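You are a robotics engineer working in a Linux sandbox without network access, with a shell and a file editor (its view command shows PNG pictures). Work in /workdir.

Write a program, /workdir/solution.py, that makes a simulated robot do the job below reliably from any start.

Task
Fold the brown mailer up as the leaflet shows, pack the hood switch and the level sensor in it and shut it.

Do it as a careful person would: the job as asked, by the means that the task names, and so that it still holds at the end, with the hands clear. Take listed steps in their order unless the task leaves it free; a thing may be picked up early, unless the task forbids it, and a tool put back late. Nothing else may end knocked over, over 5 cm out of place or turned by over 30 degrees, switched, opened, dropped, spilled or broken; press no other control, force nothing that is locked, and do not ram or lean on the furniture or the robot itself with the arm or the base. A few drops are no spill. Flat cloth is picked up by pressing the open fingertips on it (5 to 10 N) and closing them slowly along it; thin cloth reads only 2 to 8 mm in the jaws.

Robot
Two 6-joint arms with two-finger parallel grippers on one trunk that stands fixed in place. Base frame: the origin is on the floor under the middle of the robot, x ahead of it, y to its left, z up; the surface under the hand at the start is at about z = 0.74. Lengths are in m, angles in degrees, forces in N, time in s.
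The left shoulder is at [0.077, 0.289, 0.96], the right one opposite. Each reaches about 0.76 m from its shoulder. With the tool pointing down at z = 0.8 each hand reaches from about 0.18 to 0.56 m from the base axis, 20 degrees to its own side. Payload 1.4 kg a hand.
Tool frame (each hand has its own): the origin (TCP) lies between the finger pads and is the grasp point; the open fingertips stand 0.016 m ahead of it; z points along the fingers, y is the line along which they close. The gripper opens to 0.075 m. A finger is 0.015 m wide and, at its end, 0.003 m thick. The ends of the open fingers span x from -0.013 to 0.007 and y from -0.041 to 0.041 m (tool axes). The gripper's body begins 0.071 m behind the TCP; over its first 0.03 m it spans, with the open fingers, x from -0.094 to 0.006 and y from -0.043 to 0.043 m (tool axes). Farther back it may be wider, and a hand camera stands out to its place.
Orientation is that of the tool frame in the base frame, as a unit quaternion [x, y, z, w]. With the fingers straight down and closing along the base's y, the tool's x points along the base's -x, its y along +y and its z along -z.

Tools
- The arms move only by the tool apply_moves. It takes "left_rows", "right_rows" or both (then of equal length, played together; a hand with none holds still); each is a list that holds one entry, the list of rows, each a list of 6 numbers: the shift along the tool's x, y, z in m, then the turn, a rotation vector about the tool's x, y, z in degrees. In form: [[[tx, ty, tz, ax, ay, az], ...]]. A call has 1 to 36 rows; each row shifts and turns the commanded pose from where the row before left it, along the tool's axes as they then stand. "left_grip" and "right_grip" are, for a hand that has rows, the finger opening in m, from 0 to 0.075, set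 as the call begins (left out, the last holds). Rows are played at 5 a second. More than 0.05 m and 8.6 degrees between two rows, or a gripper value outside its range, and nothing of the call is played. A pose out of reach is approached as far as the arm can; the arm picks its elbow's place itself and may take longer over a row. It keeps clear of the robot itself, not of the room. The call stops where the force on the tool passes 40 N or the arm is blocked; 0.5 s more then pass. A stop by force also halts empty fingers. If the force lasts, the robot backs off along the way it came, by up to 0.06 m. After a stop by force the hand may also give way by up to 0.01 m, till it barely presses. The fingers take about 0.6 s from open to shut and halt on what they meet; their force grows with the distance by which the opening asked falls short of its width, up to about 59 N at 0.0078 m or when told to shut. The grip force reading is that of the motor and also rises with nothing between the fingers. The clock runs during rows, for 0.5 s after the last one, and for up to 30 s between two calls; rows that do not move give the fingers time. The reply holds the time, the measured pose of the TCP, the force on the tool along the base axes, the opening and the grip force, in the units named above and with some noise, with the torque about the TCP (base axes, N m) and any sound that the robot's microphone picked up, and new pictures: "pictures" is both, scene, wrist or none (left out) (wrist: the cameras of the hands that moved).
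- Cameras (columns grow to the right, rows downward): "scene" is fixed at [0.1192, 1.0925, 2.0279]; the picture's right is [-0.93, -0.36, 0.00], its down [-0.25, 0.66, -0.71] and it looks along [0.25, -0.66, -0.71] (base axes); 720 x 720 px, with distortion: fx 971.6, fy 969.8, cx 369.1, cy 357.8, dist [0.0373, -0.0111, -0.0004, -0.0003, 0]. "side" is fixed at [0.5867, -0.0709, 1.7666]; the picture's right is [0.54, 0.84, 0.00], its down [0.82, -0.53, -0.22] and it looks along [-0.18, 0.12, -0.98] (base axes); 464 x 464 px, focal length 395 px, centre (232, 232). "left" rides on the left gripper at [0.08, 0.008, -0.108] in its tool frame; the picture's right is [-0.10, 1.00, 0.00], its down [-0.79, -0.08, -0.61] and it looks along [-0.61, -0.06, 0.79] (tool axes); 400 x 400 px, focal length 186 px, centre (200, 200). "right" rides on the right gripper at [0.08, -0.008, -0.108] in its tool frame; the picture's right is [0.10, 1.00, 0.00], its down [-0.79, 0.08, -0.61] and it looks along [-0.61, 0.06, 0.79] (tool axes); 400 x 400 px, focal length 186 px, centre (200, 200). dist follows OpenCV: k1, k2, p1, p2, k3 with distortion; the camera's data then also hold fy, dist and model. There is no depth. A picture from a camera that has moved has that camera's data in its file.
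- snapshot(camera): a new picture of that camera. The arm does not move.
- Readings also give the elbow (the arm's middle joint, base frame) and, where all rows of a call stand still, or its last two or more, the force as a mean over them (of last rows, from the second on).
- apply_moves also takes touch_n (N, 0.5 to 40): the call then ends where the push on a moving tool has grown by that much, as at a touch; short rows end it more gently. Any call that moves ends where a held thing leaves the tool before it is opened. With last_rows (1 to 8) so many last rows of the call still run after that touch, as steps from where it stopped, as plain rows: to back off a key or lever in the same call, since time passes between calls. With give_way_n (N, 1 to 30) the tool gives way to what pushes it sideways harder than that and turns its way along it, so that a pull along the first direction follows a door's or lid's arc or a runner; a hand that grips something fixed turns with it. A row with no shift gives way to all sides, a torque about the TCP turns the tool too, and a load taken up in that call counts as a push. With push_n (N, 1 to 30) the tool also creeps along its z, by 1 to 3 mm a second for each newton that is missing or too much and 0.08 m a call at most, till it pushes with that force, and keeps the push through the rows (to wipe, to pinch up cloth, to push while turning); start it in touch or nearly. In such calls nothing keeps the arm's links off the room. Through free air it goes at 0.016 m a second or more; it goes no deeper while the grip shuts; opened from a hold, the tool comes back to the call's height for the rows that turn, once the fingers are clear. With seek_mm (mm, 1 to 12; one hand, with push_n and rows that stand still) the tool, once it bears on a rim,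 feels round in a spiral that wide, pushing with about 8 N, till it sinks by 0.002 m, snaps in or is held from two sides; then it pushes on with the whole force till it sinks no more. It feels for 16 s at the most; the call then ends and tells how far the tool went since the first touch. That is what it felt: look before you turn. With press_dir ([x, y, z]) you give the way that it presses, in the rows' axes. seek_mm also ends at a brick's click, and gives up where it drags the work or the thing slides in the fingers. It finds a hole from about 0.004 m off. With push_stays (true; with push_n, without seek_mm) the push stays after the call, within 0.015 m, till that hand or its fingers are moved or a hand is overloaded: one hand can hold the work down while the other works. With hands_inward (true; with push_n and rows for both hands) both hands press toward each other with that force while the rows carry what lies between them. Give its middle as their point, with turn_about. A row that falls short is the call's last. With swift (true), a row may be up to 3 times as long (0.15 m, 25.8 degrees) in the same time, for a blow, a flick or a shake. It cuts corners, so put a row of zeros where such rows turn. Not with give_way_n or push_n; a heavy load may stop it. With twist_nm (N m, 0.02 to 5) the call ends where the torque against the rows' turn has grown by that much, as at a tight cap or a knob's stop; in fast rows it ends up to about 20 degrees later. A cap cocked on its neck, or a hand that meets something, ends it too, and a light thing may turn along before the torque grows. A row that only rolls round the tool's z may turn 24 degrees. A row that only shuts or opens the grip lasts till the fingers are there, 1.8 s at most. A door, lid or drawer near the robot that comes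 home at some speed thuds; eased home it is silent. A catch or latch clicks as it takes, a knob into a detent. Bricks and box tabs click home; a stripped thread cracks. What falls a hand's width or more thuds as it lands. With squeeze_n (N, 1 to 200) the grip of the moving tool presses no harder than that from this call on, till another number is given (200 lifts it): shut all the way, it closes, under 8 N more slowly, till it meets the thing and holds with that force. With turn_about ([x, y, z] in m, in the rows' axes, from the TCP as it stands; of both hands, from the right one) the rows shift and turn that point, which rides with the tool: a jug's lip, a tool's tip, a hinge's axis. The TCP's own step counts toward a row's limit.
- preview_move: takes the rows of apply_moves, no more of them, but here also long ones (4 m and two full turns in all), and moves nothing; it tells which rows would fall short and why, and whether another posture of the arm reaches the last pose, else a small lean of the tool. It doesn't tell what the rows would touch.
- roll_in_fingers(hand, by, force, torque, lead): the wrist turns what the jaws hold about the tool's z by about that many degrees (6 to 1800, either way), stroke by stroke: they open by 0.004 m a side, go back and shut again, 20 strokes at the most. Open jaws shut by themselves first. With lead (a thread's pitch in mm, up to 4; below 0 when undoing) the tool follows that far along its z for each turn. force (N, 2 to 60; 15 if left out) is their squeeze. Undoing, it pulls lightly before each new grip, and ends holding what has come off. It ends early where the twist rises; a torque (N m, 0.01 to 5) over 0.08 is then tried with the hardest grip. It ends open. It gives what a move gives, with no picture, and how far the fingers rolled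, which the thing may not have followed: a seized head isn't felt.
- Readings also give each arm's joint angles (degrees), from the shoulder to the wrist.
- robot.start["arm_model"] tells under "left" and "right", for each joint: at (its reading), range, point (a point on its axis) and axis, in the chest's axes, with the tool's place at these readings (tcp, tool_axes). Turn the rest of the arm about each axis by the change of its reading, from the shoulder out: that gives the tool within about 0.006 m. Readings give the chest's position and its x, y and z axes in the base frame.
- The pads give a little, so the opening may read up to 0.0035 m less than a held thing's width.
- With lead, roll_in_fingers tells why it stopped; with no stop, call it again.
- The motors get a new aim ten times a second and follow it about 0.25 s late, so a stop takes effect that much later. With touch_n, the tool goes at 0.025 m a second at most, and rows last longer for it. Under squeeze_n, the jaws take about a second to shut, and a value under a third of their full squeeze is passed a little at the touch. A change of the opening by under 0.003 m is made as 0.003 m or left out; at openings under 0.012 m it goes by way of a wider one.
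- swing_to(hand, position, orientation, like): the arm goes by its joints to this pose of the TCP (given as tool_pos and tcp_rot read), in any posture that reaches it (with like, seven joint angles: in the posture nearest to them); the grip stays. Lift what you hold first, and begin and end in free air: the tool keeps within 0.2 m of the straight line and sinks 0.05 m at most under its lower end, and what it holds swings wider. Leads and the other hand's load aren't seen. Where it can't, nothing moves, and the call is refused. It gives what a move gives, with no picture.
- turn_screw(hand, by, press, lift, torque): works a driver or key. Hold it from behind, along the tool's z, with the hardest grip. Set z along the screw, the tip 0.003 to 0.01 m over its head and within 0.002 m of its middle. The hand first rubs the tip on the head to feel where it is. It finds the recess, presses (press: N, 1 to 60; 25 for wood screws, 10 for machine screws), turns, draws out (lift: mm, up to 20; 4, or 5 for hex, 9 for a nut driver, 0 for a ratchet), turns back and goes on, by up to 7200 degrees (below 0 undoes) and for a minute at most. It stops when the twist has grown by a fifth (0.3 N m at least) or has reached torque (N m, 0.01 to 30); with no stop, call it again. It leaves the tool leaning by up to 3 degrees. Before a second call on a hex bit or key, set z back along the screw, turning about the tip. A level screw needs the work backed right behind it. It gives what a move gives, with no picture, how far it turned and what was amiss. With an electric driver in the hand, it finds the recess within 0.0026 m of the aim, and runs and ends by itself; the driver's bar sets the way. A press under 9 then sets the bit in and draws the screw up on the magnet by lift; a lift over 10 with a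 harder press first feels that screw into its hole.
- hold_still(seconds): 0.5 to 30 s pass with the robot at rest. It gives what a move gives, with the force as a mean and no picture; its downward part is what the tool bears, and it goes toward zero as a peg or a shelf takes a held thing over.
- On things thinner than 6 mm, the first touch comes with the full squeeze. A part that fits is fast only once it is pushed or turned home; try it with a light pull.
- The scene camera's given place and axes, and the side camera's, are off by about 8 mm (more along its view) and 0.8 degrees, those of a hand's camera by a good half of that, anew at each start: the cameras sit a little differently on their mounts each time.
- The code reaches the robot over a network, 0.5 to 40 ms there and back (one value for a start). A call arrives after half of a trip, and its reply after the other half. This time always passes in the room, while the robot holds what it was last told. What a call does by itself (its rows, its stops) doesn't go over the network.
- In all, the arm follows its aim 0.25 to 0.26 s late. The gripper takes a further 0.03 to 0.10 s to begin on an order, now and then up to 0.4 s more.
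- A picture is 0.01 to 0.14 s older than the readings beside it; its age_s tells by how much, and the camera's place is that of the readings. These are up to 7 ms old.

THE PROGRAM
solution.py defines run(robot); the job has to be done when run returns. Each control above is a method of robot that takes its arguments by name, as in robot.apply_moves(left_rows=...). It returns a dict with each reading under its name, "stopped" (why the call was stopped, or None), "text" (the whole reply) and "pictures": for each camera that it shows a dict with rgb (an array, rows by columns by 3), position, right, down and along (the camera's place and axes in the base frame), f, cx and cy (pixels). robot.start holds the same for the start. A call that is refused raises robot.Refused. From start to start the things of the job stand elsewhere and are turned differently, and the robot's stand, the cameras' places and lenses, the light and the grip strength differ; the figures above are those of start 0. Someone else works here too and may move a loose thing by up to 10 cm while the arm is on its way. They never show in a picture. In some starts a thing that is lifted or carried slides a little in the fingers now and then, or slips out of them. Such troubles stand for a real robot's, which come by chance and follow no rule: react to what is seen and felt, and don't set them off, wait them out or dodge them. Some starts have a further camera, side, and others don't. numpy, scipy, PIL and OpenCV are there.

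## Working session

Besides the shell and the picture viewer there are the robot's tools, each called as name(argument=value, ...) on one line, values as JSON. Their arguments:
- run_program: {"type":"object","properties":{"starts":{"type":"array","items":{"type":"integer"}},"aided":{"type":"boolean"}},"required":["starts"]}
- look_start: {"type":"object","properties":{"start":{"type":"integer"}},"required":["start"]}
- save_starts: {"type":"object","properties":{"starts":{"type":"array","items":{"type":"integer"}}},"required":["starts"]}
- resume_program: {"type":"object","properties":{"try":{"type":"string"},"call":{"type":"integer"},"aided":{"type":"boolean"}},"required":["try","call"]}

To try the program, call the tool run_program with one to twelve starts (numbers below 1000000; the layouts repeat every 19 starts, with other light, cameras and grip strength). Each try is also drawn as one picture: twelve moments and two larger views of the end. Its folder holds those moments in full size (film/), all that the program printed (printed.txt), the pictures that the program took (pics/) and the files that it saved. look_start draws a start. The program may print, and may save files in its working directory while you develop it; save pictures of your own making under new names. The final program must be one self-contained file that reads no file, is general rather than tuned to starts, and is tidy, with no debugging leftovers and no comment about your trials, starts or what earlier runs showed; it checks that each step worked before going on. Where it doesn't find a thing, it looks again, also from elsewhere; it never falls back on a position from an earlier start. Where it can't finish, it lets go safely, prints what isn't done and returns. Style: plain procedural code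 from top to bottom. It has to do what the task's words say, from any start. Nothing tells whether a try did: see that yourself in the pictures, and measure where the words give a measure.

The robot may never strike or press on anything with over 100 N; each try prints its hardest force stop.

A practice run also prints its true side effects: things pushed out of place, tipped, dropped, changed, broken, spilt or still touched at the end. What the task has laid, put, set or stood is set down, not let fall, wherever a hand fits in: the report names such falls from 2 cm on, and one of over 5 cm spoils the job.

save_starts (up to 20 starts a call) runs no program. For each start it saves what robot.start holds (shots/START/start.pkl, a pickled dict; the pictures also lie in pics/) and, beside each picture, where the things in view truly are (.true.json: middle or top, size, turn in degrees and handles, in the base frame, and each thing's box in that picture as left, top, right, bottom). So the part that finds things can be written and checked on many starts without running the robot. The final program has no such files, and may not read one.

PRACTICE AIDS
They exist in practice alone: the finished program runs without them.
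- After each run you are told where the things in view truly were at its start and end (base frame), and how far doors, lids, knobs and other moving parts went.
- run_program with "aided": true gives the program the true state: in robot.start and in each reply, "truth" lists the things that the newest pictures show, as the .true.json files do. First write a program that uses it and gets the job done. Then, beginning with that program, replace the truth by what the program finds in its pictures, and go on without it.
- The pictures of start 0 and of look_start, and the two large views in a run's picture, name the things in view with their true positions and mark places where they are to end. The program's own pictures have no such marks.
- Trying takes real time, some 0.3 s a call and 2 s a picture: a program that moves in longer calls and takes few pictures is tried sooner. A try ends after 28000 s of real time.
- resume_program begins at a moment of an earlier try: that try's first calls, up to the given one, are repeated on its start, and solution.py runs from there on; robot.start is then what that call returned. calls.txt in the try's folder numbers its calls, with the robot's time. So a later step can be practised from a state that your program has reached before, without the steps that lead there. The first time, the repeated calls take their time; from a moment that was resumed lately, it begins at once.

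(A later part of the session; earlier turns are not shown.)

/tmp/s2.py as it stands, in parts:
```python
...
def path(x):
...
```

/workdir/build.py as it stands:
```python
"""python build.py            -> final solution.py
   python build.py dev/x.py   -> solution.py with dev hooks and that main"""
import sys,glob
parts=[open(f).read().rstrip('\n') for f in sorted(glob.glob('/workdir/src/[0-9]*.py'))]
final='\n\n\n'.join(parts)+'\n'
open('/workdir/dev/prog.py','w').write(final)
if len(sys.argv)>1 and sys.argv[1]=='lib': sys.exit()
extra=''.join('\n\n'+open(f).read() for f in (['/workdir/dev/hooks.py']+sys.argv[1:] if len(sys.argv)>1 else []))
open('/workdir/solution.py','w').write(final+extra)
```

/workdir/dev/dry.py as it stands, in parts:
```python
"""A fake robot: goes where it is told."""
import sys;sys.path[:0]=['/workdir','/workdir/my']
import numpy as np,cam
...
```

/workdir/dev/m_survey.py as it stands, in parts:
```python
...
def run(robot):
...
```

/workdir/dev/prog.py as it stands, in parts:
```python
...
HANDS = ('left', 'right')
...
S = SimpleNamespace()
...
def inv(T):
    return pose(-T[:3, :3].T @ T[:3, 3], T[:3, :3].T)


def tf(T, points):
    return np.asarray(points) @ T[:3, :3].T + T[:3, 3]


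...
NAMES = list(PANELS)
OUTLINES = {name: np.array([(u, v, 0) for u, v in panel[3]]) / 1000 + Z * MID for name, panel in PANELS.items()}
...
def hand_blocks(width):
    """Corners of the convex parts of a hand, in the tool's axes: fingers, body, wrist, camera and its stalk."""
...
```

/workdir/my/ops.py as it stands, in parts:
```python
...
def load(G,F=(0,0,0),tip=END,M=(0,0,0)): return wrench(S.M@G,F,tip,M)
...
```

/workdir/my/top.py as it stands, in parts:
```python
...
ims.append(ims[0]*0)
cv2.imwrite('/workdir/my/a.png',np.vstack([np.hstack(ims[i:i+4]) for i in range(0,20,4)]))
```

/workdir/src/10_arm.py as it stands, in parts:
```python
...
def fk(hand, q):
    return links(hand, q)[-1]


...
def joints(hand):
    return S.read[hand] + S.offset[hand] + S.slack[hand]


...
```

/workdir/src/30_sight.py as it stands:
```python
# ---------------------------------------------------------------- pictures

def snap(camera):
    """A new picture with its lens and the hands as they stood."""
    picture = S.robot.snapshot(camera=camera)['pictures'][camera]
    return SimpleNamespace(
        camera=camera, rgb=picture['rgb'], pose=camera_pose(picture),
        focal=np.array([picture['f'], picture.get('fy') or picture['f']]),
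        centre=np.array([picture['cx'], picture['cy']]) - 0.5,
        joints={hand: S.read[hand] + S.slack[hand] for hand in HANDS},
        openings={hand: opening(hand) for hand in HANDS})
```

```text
truly, at the end (base frame, m): brown mailer middle [0.377, 0.068, 0.741], turned -86.0 degrees; hood switch middle [0.514, 0.283, 0.748], turned -94.0 degrees; brown mailer inside top [0.381, 0.068, 0.743], turned -86.0 degrees; level sensor middle [0.358, -0.316, 0.748], turned -127.0 degrees; brown mailer left inner wall middle [0.366, 0.244, 0.741], turned to -0.0 degrees (shut 90.0, open 0.0); brown mailer left wall top middle [0.368, 0.214, 0.741], turned to -0.0 degrees (shut 90.0, open 0.0); brown mailer left outer wall middle [0.37, 0.184, 0.741], turned to -0.0 degrees (shut 90.0, open 0.0); brown mailer left front ear middle [0.295, 0.169, 0.741], turned to -0.0 degrees (shut 90.0, open 0.0); brown mailer left back ear middle [0.445, 0.179, 0.741], turned to 0.0 degrees (shut 90.0, open 0.0); brown mailer right inner wall middle [0.389, -0.109, 0.741], turned to -0.0 degrees (shut 90.0, open 0.0); brown mailer left lid wing middle [0.522, 0.175, 0.741], turned to 0.0 degrees (shut 90.0, open 0.0); brown mailer right wall top middle [0.387, -0.079, 0.741], turned to -0.0 degrees (shut 90.0, open 0.0); brown mailer front wall middle [0.301, 0.063, 0.741], turned to 0.0 degrees (shut 90.0, open 0.0); brown mailer right front ear middle [0.31, -0.043, 0.741], turned to -0.0 degrees (shut 90.0, open 0.0); brown mailer right outer wall middle [0.385, -0.048, 0.741], turned to -0.0 degrees (shut 90.0, open 0.0); brown mailer back wall middle [0.454, 0.073, 0.741], turned to -0.0 degrees (shut 90.0, open 0.0)
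truly, parts that move: brown mailer right inner wall turns from 90 (shut) to 0 (open) degrees: -0 at the start, -0 to -0 on the way, -0 at the end; brown mailer right wall top turns from 90 (shut) to 0 (open) degrees: -0 at the start, -0 to -0 on the way, -0 at the end; brown mailer right front ear turns from 90 (shut) to 0 (open) degrees: -0 at the start, -0 to -0 on the way, -0 at the end; brown mailer right outer wall turns from 90 (shut) to 0 (open) degrees: -0 at the start, -0 to -0 on the way, -0 at the end; brown mailer right back ear turns from 90 (shut) to 0 (open) degrees: 0 at the start, 0 to 0 on the way, 0 at the end; brown mailer front wall turns from 90 (shut) to 0 (open) degrees: 0 at the start, 0 to 0 on the way, 0 at the end; brown mailer right lid wing turns from 90 (shut) to 0 (open) degrees: 0 at the start, 0 to 0 on the way, 0 at the end; brown mailer back wall turns from 90 (shut) to 0 (open) degrees: -0 at the start, -0 to -0 on the way, -0 at the end
37.8

start 25: the program ran to its end; ended at 37 s after 31 calls; force stops 0; side effects: none; picture: runs/076_start25/film.png
truly, at the start (base frame, m): brown mailer middle [0.443, 0.048, 0.741], turned -52.0 degrees; hood switch middle [0.443, 0.412, 0.748], turned -104.0 degrees; brown mailer inside top [0.446, 0.05, 0.743], turned -52.0 degrees; level sensor middle [0.597, -0.2, 0.748], turned -77.0 degrees; brown mailer left inner wall middle [0.334, 0.187, 0.741], turned to -0.0 degrees (shut 90.0, open 0.0); brown mailer left wall top middle [0.352, 0.163, 0.741], turned to -0.0 degrees (shut 90.0, open 0.0); brown mailer left outer wall middle [0.372, 0.139, 0.741], turned to -0.0 degrees (shut 90.0, open 0.0); brown mailer left back ear middle [0.437, 0.178, 0.741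], turned to 0.0 degrees (shut 90.0, open 0.0); brown mailer left front ear middle [0.319, 0.085, 0.741], turned to -0.0 degrees (shut 90.0, open 0.0); brown mailer left lid wing middle [0.503, 0.218, 0.741], turned to 0.0 degrees (shut 90.0, open 0.0); brown mailer back wall middle [0.504, 0.095, 0.741], turned to -0.0 degrees (shut 90.0, open 0.0); brown mailer front wall middle [0.383, 0.001, 0.741], turned to 0.0 degrees (shut 90.0, open 0.0); brown mailer lid middle [0.562, 0.141, 0.741], turned to -0.0 degrees (shut 90.0, open 0.0); brown mailer tuck flap middle [0.618, 0.186, 0.741], turned to -0.0 degrees (shut 90.0, open 0.0); brown mailer right back ear middle [0.568, 0.011, 0.741], turned to 0.0 degrees (shut 90.0, open 0.0); brown mailer right outer wall middle [0.515, -0.043, 0.741], turned to -0.0 degrees (shut 90.0, open 0.0)
truly, at the end (base frame, m): brown mailer middle [0.443, 0.048, 0.741], turned -52.0 degrees; hood switch middle [0.443, 0.412, 0.748], turned -104.0 degrees; brown mailer inside top [0.446, 0.05, 0.743], turned -52.0 degrees; level sensor middle [0.597, -0.2, 0.748], turned -77.0 degrees; brown mailer left inner wall middle [0.334, 0.187, 0.741], turned to -0.0 degrees (shut 90.0, open 0.0); brown mailer left wall top middle [0.352, 0.163, 0.741], turned to -0.0 degrees (shut 90.0, open 0.0); brown mailer left back ear middle [0.437, 0.178, 0.741], turned to 0.0 degrees (shut 90.0, open 0.0); brown mailer left outer wall middle [0.372, 0.139, 0.741], turned to -0.0 degrees (shut 90.0, open 0.0); brown mailer left lid wing middle [0.503, 0.218, 0.741], turned to 0.0 degrees (shut 90.0, open 0.0); brown mailer left front ear middle [0.319, 0.085, 0.741], turned to -0.0 degrees (shut 90.0, open 0.0); brown mailer right front ear middle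 [0.45, -0.082, 0.741], turned to -0.0 degrees (shut 90.0, open 0.0); brown mailer back wall middle [0.504, 0.095, 0.741], turned to -0.0 degrees (shut 90.0, open 0.0); brown mailer lid middle [0.562, 0.141, 0.741], turned to -0.0 degrees (shut 90.0, open 0.0); brown mailer right inner wall middle [0.553, -0.091, 0.741], turned to -0.0 degrees (shut 90.0, open 0.0); brown mailer tuck flap middle [0.618, 0.186, 0.741], turned to -0.0 degrees (shut 90.0, open 0.0); brown mailer front wall middle [0.383, 0.001, 0.741], turned to 0.0 degrees (shut 90.0, open 0.0)
truly, parts that move: brown mailer left inner wall turns from 90 (shut) to 0 (open) degrees: -0 at the start, -0 to -0 on the way, -0 at the end; brown mailer left wall top turns from 90 (shut) to 0 (open) degrees: -0 at the start, -0 to -0 on the way, -0 at the end; brown mailer left outer wall turns from 90 (shut) to 0 (open) degrees: -0 at the start, -0 to -0 on the way, -0 at the end; brown mailer left back ear turns from 90 (shut) to 0 (open) degrees: 0 at the start, 0 to 0 on the way, 0 at the end; brown mailer left front ear turns from 90 (shut) to 0 (open) degrees: -0 at the start, -0 to -0 on the way, -0 at the end; brown mailer left lid wing turns from 90 (shut) to 0 (open) degrees: 0 at the start, 0 to 0 on the way, 0 at the end; brown mailer back wall turns from 90 (shut) to 0 (open) degrees: -0 at the start, -0 to -0 on the way, -0 at the end; brown mailer front wall turns from 90 (shut) to 0 (open) degrees: 0 at the start, 0 to 0 on the way, 0 at the end
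37.2

start 26: the program ran to its end; ended at 33 s after 27 calls; force stops 0; side effects: none; picture: runs/076_start26/film.png
truly, at the start (base frame, m): brown mailer middle [0.466, 0.094, 0.741], turned -124.0 degrees; hood switch middle [0.555, 0.365, 0.748], turned -69.0 degrees; brown mailer inside top [0.47, 0.092, 0.743], turned -124.0 degrees; level sensor middle [0.519, -0.228, 0.748], turned -107.0 degrees; brown mailer right inner wall middle [0.367, -0.052, 0.741], turned to -0.0 degrees (shut 90.0, open 0.0); brown mailer right wall top middle [0.384, -0.027, 0.741], turned to -0.0 degrees (shut 90.0, open 0.0); brown mailer right front ear middle [0.345, 0.049, 0.741], turned to -0.0 degrees (shut 90.0, open 0.0); brown mailer right outer wall middle [0.401, -0.002, 0.741], turned to -0.0 degrees (shut 90.0, open 0.0); brown mailer right back ear middle [0.469, -0.036, 0.741], turned to 0.0 degrees (shut 90.0, open 0.0); brown mailer front wall middle [0.403, 0.137, 0.741], turned to 0.0 degrees (shut 90.0, open 0.0); brown mailer right lid wing middle [0.538, -0.071, 0.741], turned to 0.0 degrees (shut 90.0, open 0.0); brown mailer back wall middle [0.53, 0.051, 0.741], turned to -0.0 degrees (shut 90.0, open 0.0); brown mailer lid middle [0.592, 0.009, 0.741], turned to -0.0 degrees (shut 90.0, open 0.0); brown mailer left front ear middle [0.464, 0.224, 0.741], turned to -0.0 degrees (shut 90.0, open 0.0)
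truly, at the end (base frame, m): brown mailer middle [0.466, 0.094, 0.741], turned -124.0 degrees; hood switch middle [0.555, 0.365, 0.748], turned -69.0 degrees; brown mailer inside top [0.47, 0.092, 0.743], turned -124.0 degrees; level sensor middle [0.519, -0.228, 0.748], turned -107.0 degrees; brown mailer left front ear middle [0.464, 0.224, 0.741], turned to -0.0 degrees (shut 90.0, open 0.0); brown mailer front wall middle [0.403, 0.137, 0.741], turned to 0.0 degrees (shut 90.0, open 0.0); brown mailer left outer wall middle [0.531, 0.19, 0.741], turned to -0.0 degrees (shut 90.0, open 0.0); brown mailer left wall top middle [0.549, 0.216, 0.741], turned to -0.0 degrees (shut 90.0, open 0.0); brown mailer left inner wall middle [0.566, 0.241, 0.741], turned to -0.0 degrees (shut 90.0, open 0.0); brown mailer right front ear middle [0.345, 0.049, 0.741], turned to -0.0 degrees (shut 90.0, open 0.0); brown mailer right inner wall middle [0.367, -0.052, 0.741], turned to -0.0 degrees (shut 90.0, open 0.0); brown mailer right wall top middle [0.384, -0.027, 0.741], turned to -0.0 degrees (shut 90.0, open 0.0); brown mailer left back ear middle [0.588, 0.14, 0.741], turned to 0.0 degrees (shut 90.0, open 0.0); brown mailer right back ear middle [0.469, -0.036, 0.741], turned to 0.0 degrees (shut 90.0, open 0.0); brown mailer right lid wing middle [0.538, -0.071, 0.741], turned to 0.0 degrees (shut 90.0, open 0.0); brown mailer right outer wall middle [0.401, -0.002, 0.741], turned to -0.0 degrees (shut 90.0, open 0.0)
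truly, parts that move: brown mailer right inner wall turns from 90 (shut) to 0 (open) degrees: -0 at the start, -0 to -0 on the way, -0 at the end; brown mailer right wall top turns from 90 (shut) to 0 (open) degrees: -0 at the start, -0 to -0 on the way, -0 at the end; brown mailer right front ear turns from 90 (shut) to 0 (open) degrees: -0 at the start, -0 to -0 on the way, -0 at the end; brown mailer right outer wall turns from 90 (shut) to 0 (open) degrees: -0 at the start, -0 to -0 on the way, -0 at the end; brown mailer right back ear turns from 90 (shut) to 0 (open) degrees: 0 at the start, 0 to 0 on the way, 0 at the end; brown mailer front wall turns from 90 (shut) to 0 (open) degrees: 0 at the start, 0 to 0 on the way, 0 at the end; brown mailer right lid wing turns from 90 (shut) to 0 (open) degrees: 0 at the start, 0 to 0 on the way, 0 at the end; brown mailer back wall turns from 90 (shut) to 0 (open) degrees: -0 at the start, -0 to -0 on the way, -0 at the end
skip right 60
skip right 20
33.0

start 27: the program ran to its end; ended at 36 s after 31 calls; force stops 0; side effects: none; picture: runs/076_start27/film.png
truly, at the start (base frame, m): brown mailer middle [0.309, -0.019, 0.741], turned -100.0 degrees; hood switch middle [0.293, 0.318, 0.748], turned -94.0 degrees; brown mailer inside top [0.313, -0.02, 0.743], turned -100.0 degrees; level sensor middle [0.37, -0.275, 0.748], turned -117.0 degrees; brown mailer left outer wall middle [0.328, 0.095, 0.741], turned to -0.0 degrees (shut 90.0, open 0.0); brown mailer left wall top middle [0.333, 0.125, 0.741], turned to -0.0 degrees (shut 90.0, open 0.0); brown mailer right back ear middle [0.365, -0.137, 0.741], turned to 0.0 degrees (shut 90.0, open 0.0); brown mailer left inner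 wall middle [0.338, 0.155, 0.741], turned to -0.0 degrees (shut 90.0, open 0.0); brown mailer left front ear middle [0.253, 0.098, 0.741], turned to -0.0 degrees (shut 90.0, open 0.0); brown mailer right wall top middle [0.284, -0.164, 0.741], turned to -0.0 degrees (shut 90.0, open 0.0); brown mailer right inner wall middle [0.279, -0.194, 0.741], turned to -0.0 degrees (shut 90.0, open 0.0); brown mailer right outer wall middle [0.29, -0.134, 0.741], turned to -0.0 degrees (shut 90.0, open 0.0); brown mailer left back ear middle [0.401, 0.073, 0.741], turned to 0.0 degrees (shut 90.0, open 0.0); brown mailer right lid wing middle [0.442, -0.14, 0.741], turned to 0.0 degrees (shut 90.0, open 0.0); brown mailer front wall middle [0.234, -0.007, 0.741], turned to 0.0 degrees (shut 90.0, open 0.0); brown mailer right front ear middle [0.217, -0.112, 0.741], turned to -0.0 degrees (shut 90.0, open 0.0)
truly, at the end (base frame, m): brown mailer middle [0.309, -0.019, 0.741], turned -100.0 degrees; hood switch middle [0.293, 0.318, 0.748], turned -94.0 degrees; brown mailer inside top [0.313, -0.02, 0.743], turned -100.0 degrees; level sensor middle [0.37, -0.275, 0.748], turned -117.0 degrees; brown mailer right inner wall middle [0.279, -0.194, 0.741], turned to -0.0 degrees (shut 90.0, open 0.0); brown mailer right wall top middle [0.284, -0.164, 0.741], turned to -0.0 degrees (shut 90.0, open 0.0); brown mailer left inner wall middle [0.338, 0.155, 0.741], turned to -0.0 degrees (shut 90.0, open 0.0); brown mailer right outer wall middle [0.29, -0.134, 0.741], turned to -0.0 degrees (shut 90.0, open 0.0); brown mailer right back ear middle [0.365, -0.137, 0.741], turned to 0.0 degrees (shut 90.0, open 0.0); brown mailer left wall top middle [0.333, 0.125, 0.741], turned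 to -0.0 degrees (shut 90.0, open 0.0); brown mailer right lid wing middle [0.442, -0.14, 0.741], turned to 0.0 degrees (shut 90.0, open 0.0); brown mailer right front ear middle [0.217, -0.112, 0.741], turned to -0.0 degrees (shut 90.0, open 0.0); brown mailer left front ear middle [0.253, 0.098, 0.741], turned to -0.0 degrees (shut 90.0, open 0.0); brown mailer left outer wall middle [0.328, 0.095, 0.741], turned to -0.0 degrees (shut 90.0, open 0.0); brown mailer left back ear middle [0.401, 0.073, 0.741], turned to 0.0 degrees (shut 90.0, open 0.0); brown mailer back wall middle [0.384, -0.032, 0.741], turned to -0.0 degrees (shut 90.0, open 0.0)
truly, parts that move: brown mailer left outer wall turns from 90 (shut) to 0 (open) degrees: -0 at the start, -0 to -0 on the way, -0 at the end; brown mailer left wall top turns from 90 (shut) to 0 (open) degrees: -0 at the start, -0 to -0 on the way, -0 at the end; brown mailer right back ear turns from 90 (shut) to 0 (open) degrees: 0 at the start, 0 to 0 on the way, 0 at the end; brown mailer left inner wall turns from 90 (shut) to 0 (open) degrees: -0 at the start, -0 to -0 on the way, -0 at the end; brown mailer left front ear turns from 90 (shut) to 0 (open) degrees: -0 at the start, -0 to -0 on the way, -0 at the end; brown mailer right wall top turns from 90 (shut) to 0 (open) degrees: -0 at the start, -0 to -0 on the way, -0 at the end; brown mailer right inner wall turns from 90 (shut) to 0 (open) degrees: -0 at the start, -0 to -0 on the way, -0 at the end; brown mailer right outer wall turns from 90 (shut) to 0 (open) degrees: -0 at the start, -0 to -0 on the way, -0 at the end
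36.0

start 28: the program ran to its end; ended at 32 s after 27 calls; force stops 0; side effects: none; picture: runs/076_start28/film.png
truly, at the start (base frame, m): brown mailer middle [0.463, -0.087, 0.741], turned -104.0 degrees; hood switch middle [0.57, 0.149, 0.748], turned -113.0 degrees; brown mailer inside top [0.467, -0.088, 0.743], turned -104.0 degrees; level sensor middle [0.437, -0.504, 0.748], turned -78.0 degrees; brown mailer right inner wall middle [0.421, -0.259, 0.741], turned to -0.0 degrees (shut 90.0, open 0.0); brown mailer right wall top middle [0.428, -0.23, 0.741], turned to -0.0 degrees (shut 90.0, open 0.0); brown mailer left inner wall middle [0.504, 0.085, 0.741], turned to -0.0 degrees (shut 90.0, open 0.0); brown mailer left front ear middle [0.415, 0.034, 0.741], turned to -0.0 degrees (shut 90.0, open 0.0); brown mailer right front ear middle [0.365, -0.172, 0.741], turned to -0.0 degrees (shut 90.0, open 0.0)
truly, at the end (base frame, m): brown mailer middle [0.463, -0.087, 0.741], turned -104.0 degrees; hood switch middle [0.57, 0.149, 0.748], turned -113.0 degrees; brown mailer inside top [0.467, -0.088, 0.743], turned -104.0 degrees; level sensor middle [0.437, -0.504, 0.748], turned -78.0 degrees; brown mailer right inner wall middle [0.421, -0.259, 0.741], turned to -0.0 degrees (shut 90.0, open 0.0); brown mailer right wall top middle [0.428, -0.23, 0.741], turned to -0.0 degrees (shut 90.0, open 0.0); brown mailer right front ear middle [0.365, -0.172, 0.741], turned to -0.0 degrees (shut 90.0, open 0.0); brown mailer right outer wall middle [0.436, -0.2, 0.741], turned to -0.0 degrees (shut 90.0, open 0.0); brown mailer right back ear middle [0.511, -0.208, 0.741], turned to 0.0 degrees (shut 90.0, open 0.0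); brown mailer front wall middle [0.389, -0.069, 0.741], turned to 0.0 degrees (shut 90.0, open 0.0); brown mailer right lid wing middle [0.588, -0.216, 0.741], turned to 0.0 degrees (shut 90.0, open 0.0); brown mailer back wall middle [0.537, -0.105, 0.741], turned to -0.0 degrees (shut 90.0, open 0.0); brown mailer left inner wall middle [0.504, 0.085, 0.741], turned to -0.0 degrees (shut 90.0, open 0.0); brown mailer left front ear middle [0.415, 0.034, 0.741], turned to -0.0 degrees (shut 90.0, open 0.0); brown mailer left wall top middle [0.497, 0.056, 0.741], turned to -0.0 degrees (shut 90.0, open 0.0); brown mailer lid middle [0.61, -0.122, 0.741], turned to -0.0 degrees (shut 90.0, open 0.0)
truly, parts that move: brown mailer right inner wall turns from 90 (shut) to 0 (open) degrees: -0 at the start, -0 to -0 on the way, -0 at the end; brown mailer right wall top turns from 90 (shut) to 0 (open) degrees: -0 at the start, -0 to -0 on the way, -0 at the end; brown mailer left inner wall turns from 90 (shut) to 0 (open) degrees: -0 at the start, -0 to -0 on the way, -0 at the end; brown mailer left front ear turns from 90 (shut) to 0 (open) degrees: -0 at the start, -0 to -0 on the way, -0 at the end; brown mailer right front ear turns from 90 (shut) to 0 (open) degrees: -0 at the start, -0 to -0 on the way, -0 at the end; brown mailer right outer wall turns from 90 (shut) to 0 (open) degrees: -0 at the start, -0 to -0 on the way, -0 at the end; brown mailer front wall turns from 90 (shut) to 0 (open) degrees: 0 at the start, 0 to 0 on the way, 0 at the end; brown mailer right back ear turns from 90 (shut) to 0 (open) degrees: 0 at the start, 0 to 0 on the way, 0 at the end
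skip left 60
skip left 20
32.5
```

```bash
cd /workdir; cat > dev/off.py <<'EOF'
"""Offline helpers."""
import sys,glob,pickle,os,subprocess;sys.path[:0]=['/workdir/dev','/workdir/my']
subprocess.run([sys.executable,'/workdir/build.py','lib'])
exec(compile(open('/workdir/dev/prog.py').read(),'/workdir/dev/prog.py','exec'));exec(compile(open('/workdir/dev/hooks.py').read(),'/workdir/dev/hooks.py','exec'))
np.set_printoptions(precision=3,suppress=True,linewidth=170)
def loadview(f,state=True):
    d=pickle.load(open(f,'rb'));d['rgb']=cv2.imdecode(d['rgb'],1);v=SimpleNamespace(**d);v.file=f
    if state: vars(S).update({k:x for k,x in v.S.items() if x is not None})
    if 'develop' in globals(): develop(v)
    return v
def views(run): return [loadview(f) for f in sorted(glob.glob(f'/workdir/runs/{run}/v/*.pkl'))]
def mont(ims,cols,out='/workdir/my/a.png',size=None,labels=None):
    ims=[np.ascontiguousarray(np.dstack([i]*3) if i.ndim==2 else i).astype(np.uint8) for i in ims]
    if size: ims=[cv2.resize(i,(size,size*i.shape[0]//i.shape[1]),interpolation=cv2.INTER_AREA if size<i.shape[1] else cv2.INTER_CUBIC) for i in ims]
    for i,l in zip(ims,labels or []): cv2.putText(i,str(l),(3,14),0,.45,(255,255,0),1)
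    ims+=[0*ims[0]]*(-len(ims)%cols)
    cv2.imwrite(out,np.vstack([np.hstack(ims[k:k+cols]) for k in range(0,len(ims),cols)])[...,::-1])
EOF
cat > /tmp/t.py <<'EOF'
exec(open('/workdir/dev/off.py').read())
mont([v.rgb[::-1,::-1] for s in(19,20,21,25,28) for v in views(f'076_start{s}')[:6]],6,size=300)
EOF
python /tmp/t.py
```

```text
(no output)
```

View /workdir/my/a.png

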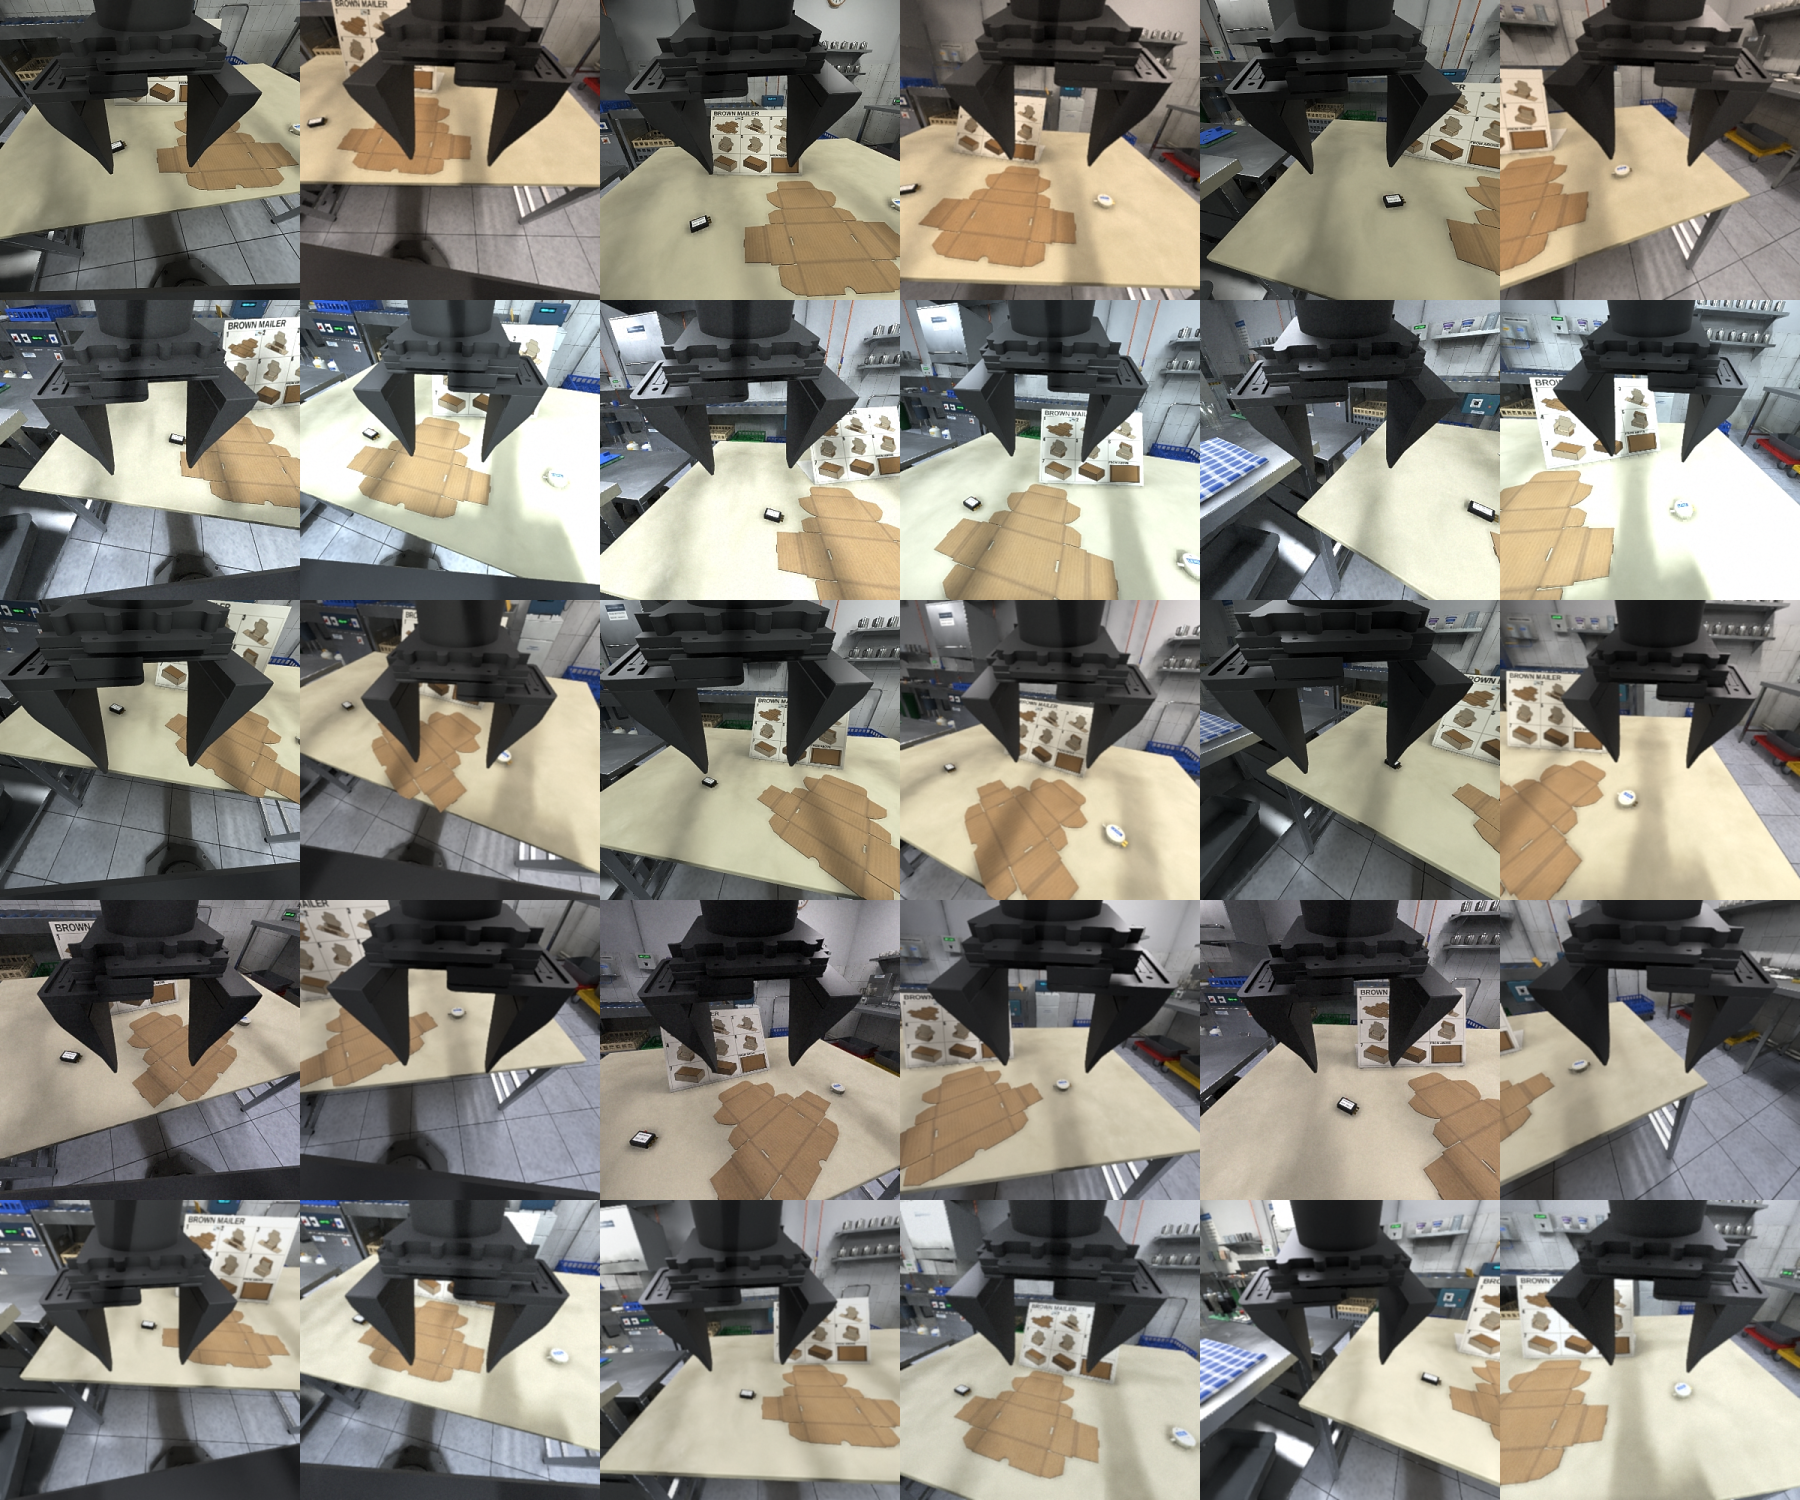

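```bash
cd /workdir; cat >> src/30_sight.py <<'EOF'


def hand_in(view, hand):
    return fk(hand, view.joints[hand] + S.offset[hand])


def eye(view):
    return hand_in(view, view.camera) @ S.mount[view.camera] if view.camera in HANDS else view.pose


def pixels(view, points):
    """Where points, given in the camera's axes, show in the picture."""
    return points[..., :2] / np.maximum(points[..., 2:], 0.004) * view.focal + view.centre


def rays(view, places):
    flat = (places - view.centre) / view.focal
    return np.concatenate([flat, np.ones_like(flat[..., :1])], -1)


def sample(image, places, outside=0.0):
    """The image's values at an array of pixel places."""
    return cv2.remap(image, np.float32(np.clip(places, -9, 2000)), None, cv2.INTER_LINEAR, borderValue=(outside,) * 3)
EOF
cat > /tmp/t.py <<'EOF'
exec(open('/workdir/dev/off.py').read())
ims=[]
for s in range(19,29):
    V=views(f'076_start{s}')
    for h in HANDS:
        C=[];T=[]
        for v in V:
            if v.camera!=h: continue
            m=np.zeros((400,400),np.uint8);k=m.copy();E=inv(eye(v))
            for n in NAMES: cv2.fillPoly(m,[np.int32(pixels(v,tf(E@S.M,OUTLINES[n])))],1)
            for hh in HANDS:
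                for b in hand_blocks(.075):
                    P=tf(E@hand_in(v,hh),b)
                    if P[:,2].max()>.03 and (hh!=h or b[:,0].max()<.02): cv2.fillConvexPoly(k,cv2.convexHull(np.int32(pixels(v,P))),1)
            if v is V[2] or v is V[3]: im=v.rgb.copy();im[cv2.Canny(k*255,9,9)>0]=(255,0,0);im[cv2.Canny(m*255,9,9)>0]=(0,0,255);ims.append(im)
            k=cv2.dilate(k,np.ones((31,31)))>0;f=cv2.GaussianBlur(np.float32(v.rgb),(0,0),.8)+6
            C.append(f[(cv2.erode(m,np.ones((41,41)))>0)&~k]);T.append(f[(cv2.dilate(m,np.ones((61,61)))>cv2.dilate(m,np.ones((41,41))))&~k])
        out=[]
        for P in(np.vstack(C),np.vstack(T)):
            P=P[P[:,2]<P[:,0]*1.01];L=np.log(P);out.append('I%s rg%s gb%s'%tuple(np.percentile(x,[3,50,97]).round().astype(int) for x in(P[:,1],100*(L[:,0]-L[:,1]),100*(L[:,1]-L[:,2]))))
        print(s,h[0],'f%.0f'%[v.focal[0] for v in V if v.camera==h][0],' | '.join(out))
mont(ims[:10],5,size=360)
EOF
python /tmp/t.py
```

```text
19 l f186 I[ 98 123 139] rg[17 18 19] gb[31 34 36] | I[ 94 171 204] rg[ 1  3 21] gb[11 18 35]
19 r f186 I[108 139 157] rg[25 26 27] gb[33 37 39] | I[ 56 183 231] rg[ 4 10 23] gb[ 1 21 37]
20 l f186 I[110 160 199] rg[13 15 17] gb[24 28 30] | I[ 97 202 260] rg[-2  0  7] gb[ 3 11 20]
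20 r f186 I[141 194 218] rg[11 13 14] gb[23 27 28] | I[162 220 261] rg[-4 -3  4] gb[ 0 11 15]
21 l f186 I[ 88 117 147] rg[16 17 18] gb[28 31 33] | I[131 193 220] rg[0 1 3] gb[13 15 17]
21 r f186 I[100 144 167] rg[19 21 22] gb[28 31 33] | I[ 35 219 250] rg[ 1  5 20] gb[ 0 15 30]
22 l f186 I[ 85 110 134] rg[16 18 20] gb[28 31 33] | I[ 95 171 210] rg[1 2 4] gb[10 15 18]
22 r f186 I[ 93 141 161] rg[12 15 17] gb[24 28 31] | I[ 91 203 235] rg[-3  0 13] gb[ 7 13 25]
23 l f186 I[102 124 140] rg[19 21 22] gb[25 29 31] | I[113 157 194] rg[3 5 6] gb[10 13 14]
23 r f186 I[ 92 135 155] rg[17 23 24] gb[24 32 34] | I[ 77 158 215] rg[3 7 8] gb[ 0 16 17]
24 l f186 I[ 90 123 146] rg[16 18 20] gb[27 31 34] | I[ 89 157 225] rg[1 3 5] gb[13 16 18]
24 r f186 I[104 129 189] rg[ 6 22 23] gb[17 32 34] | I[113 188 222] rg[ 5  7 21] gb[14 18 31]
25 l f186 I[ 99 131 144] rg[19 21 23] gb[22 26 28] | I[ 68 177 213] rg[ 4  6 25] gb[ 2 10 30]
25 r f186 I[100 126 146] rg[18 20 21] gb[24 27 29] | I[ 72 186 209] rg[3 5 6] gb[ 4 12 14]
26 l f186 I[ 97 121 143] rg[19 20 21] gb[27 30 32] | I[ 86 189 219] rg[3 3 6] gb[ 7 14 16]
26 r f186 I[ 93 129 146] rg[24 26 27] gb[29 33 35] | I[ 48 198 229] rg[ 4  9 28] gb[-1 16 34]
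27 l f186 I[ 91 136 166] rg[19 21 22] gb[27 30 32] | I[110 181 251] rg[ 3  5 28] gb[10 15 38]
27 r f186 I[ 66 136 171] rg[21 23 24] gb[26 30 32] | I[ 95 178 234] rg[ 6  7 26] gb[ 8 14 31]
28 l f186 I[134 157 179] rg[18 19 20] gb[26 29 30] | I[109 217 250] rg[ 1  2 11] gb[ 4 10 19]
28 r f186 I[136 159 175] rg[16 17 18] gb[24 27 29] | I[129 218 248] rg[0 1 9] gb[ 5  9 16]
```

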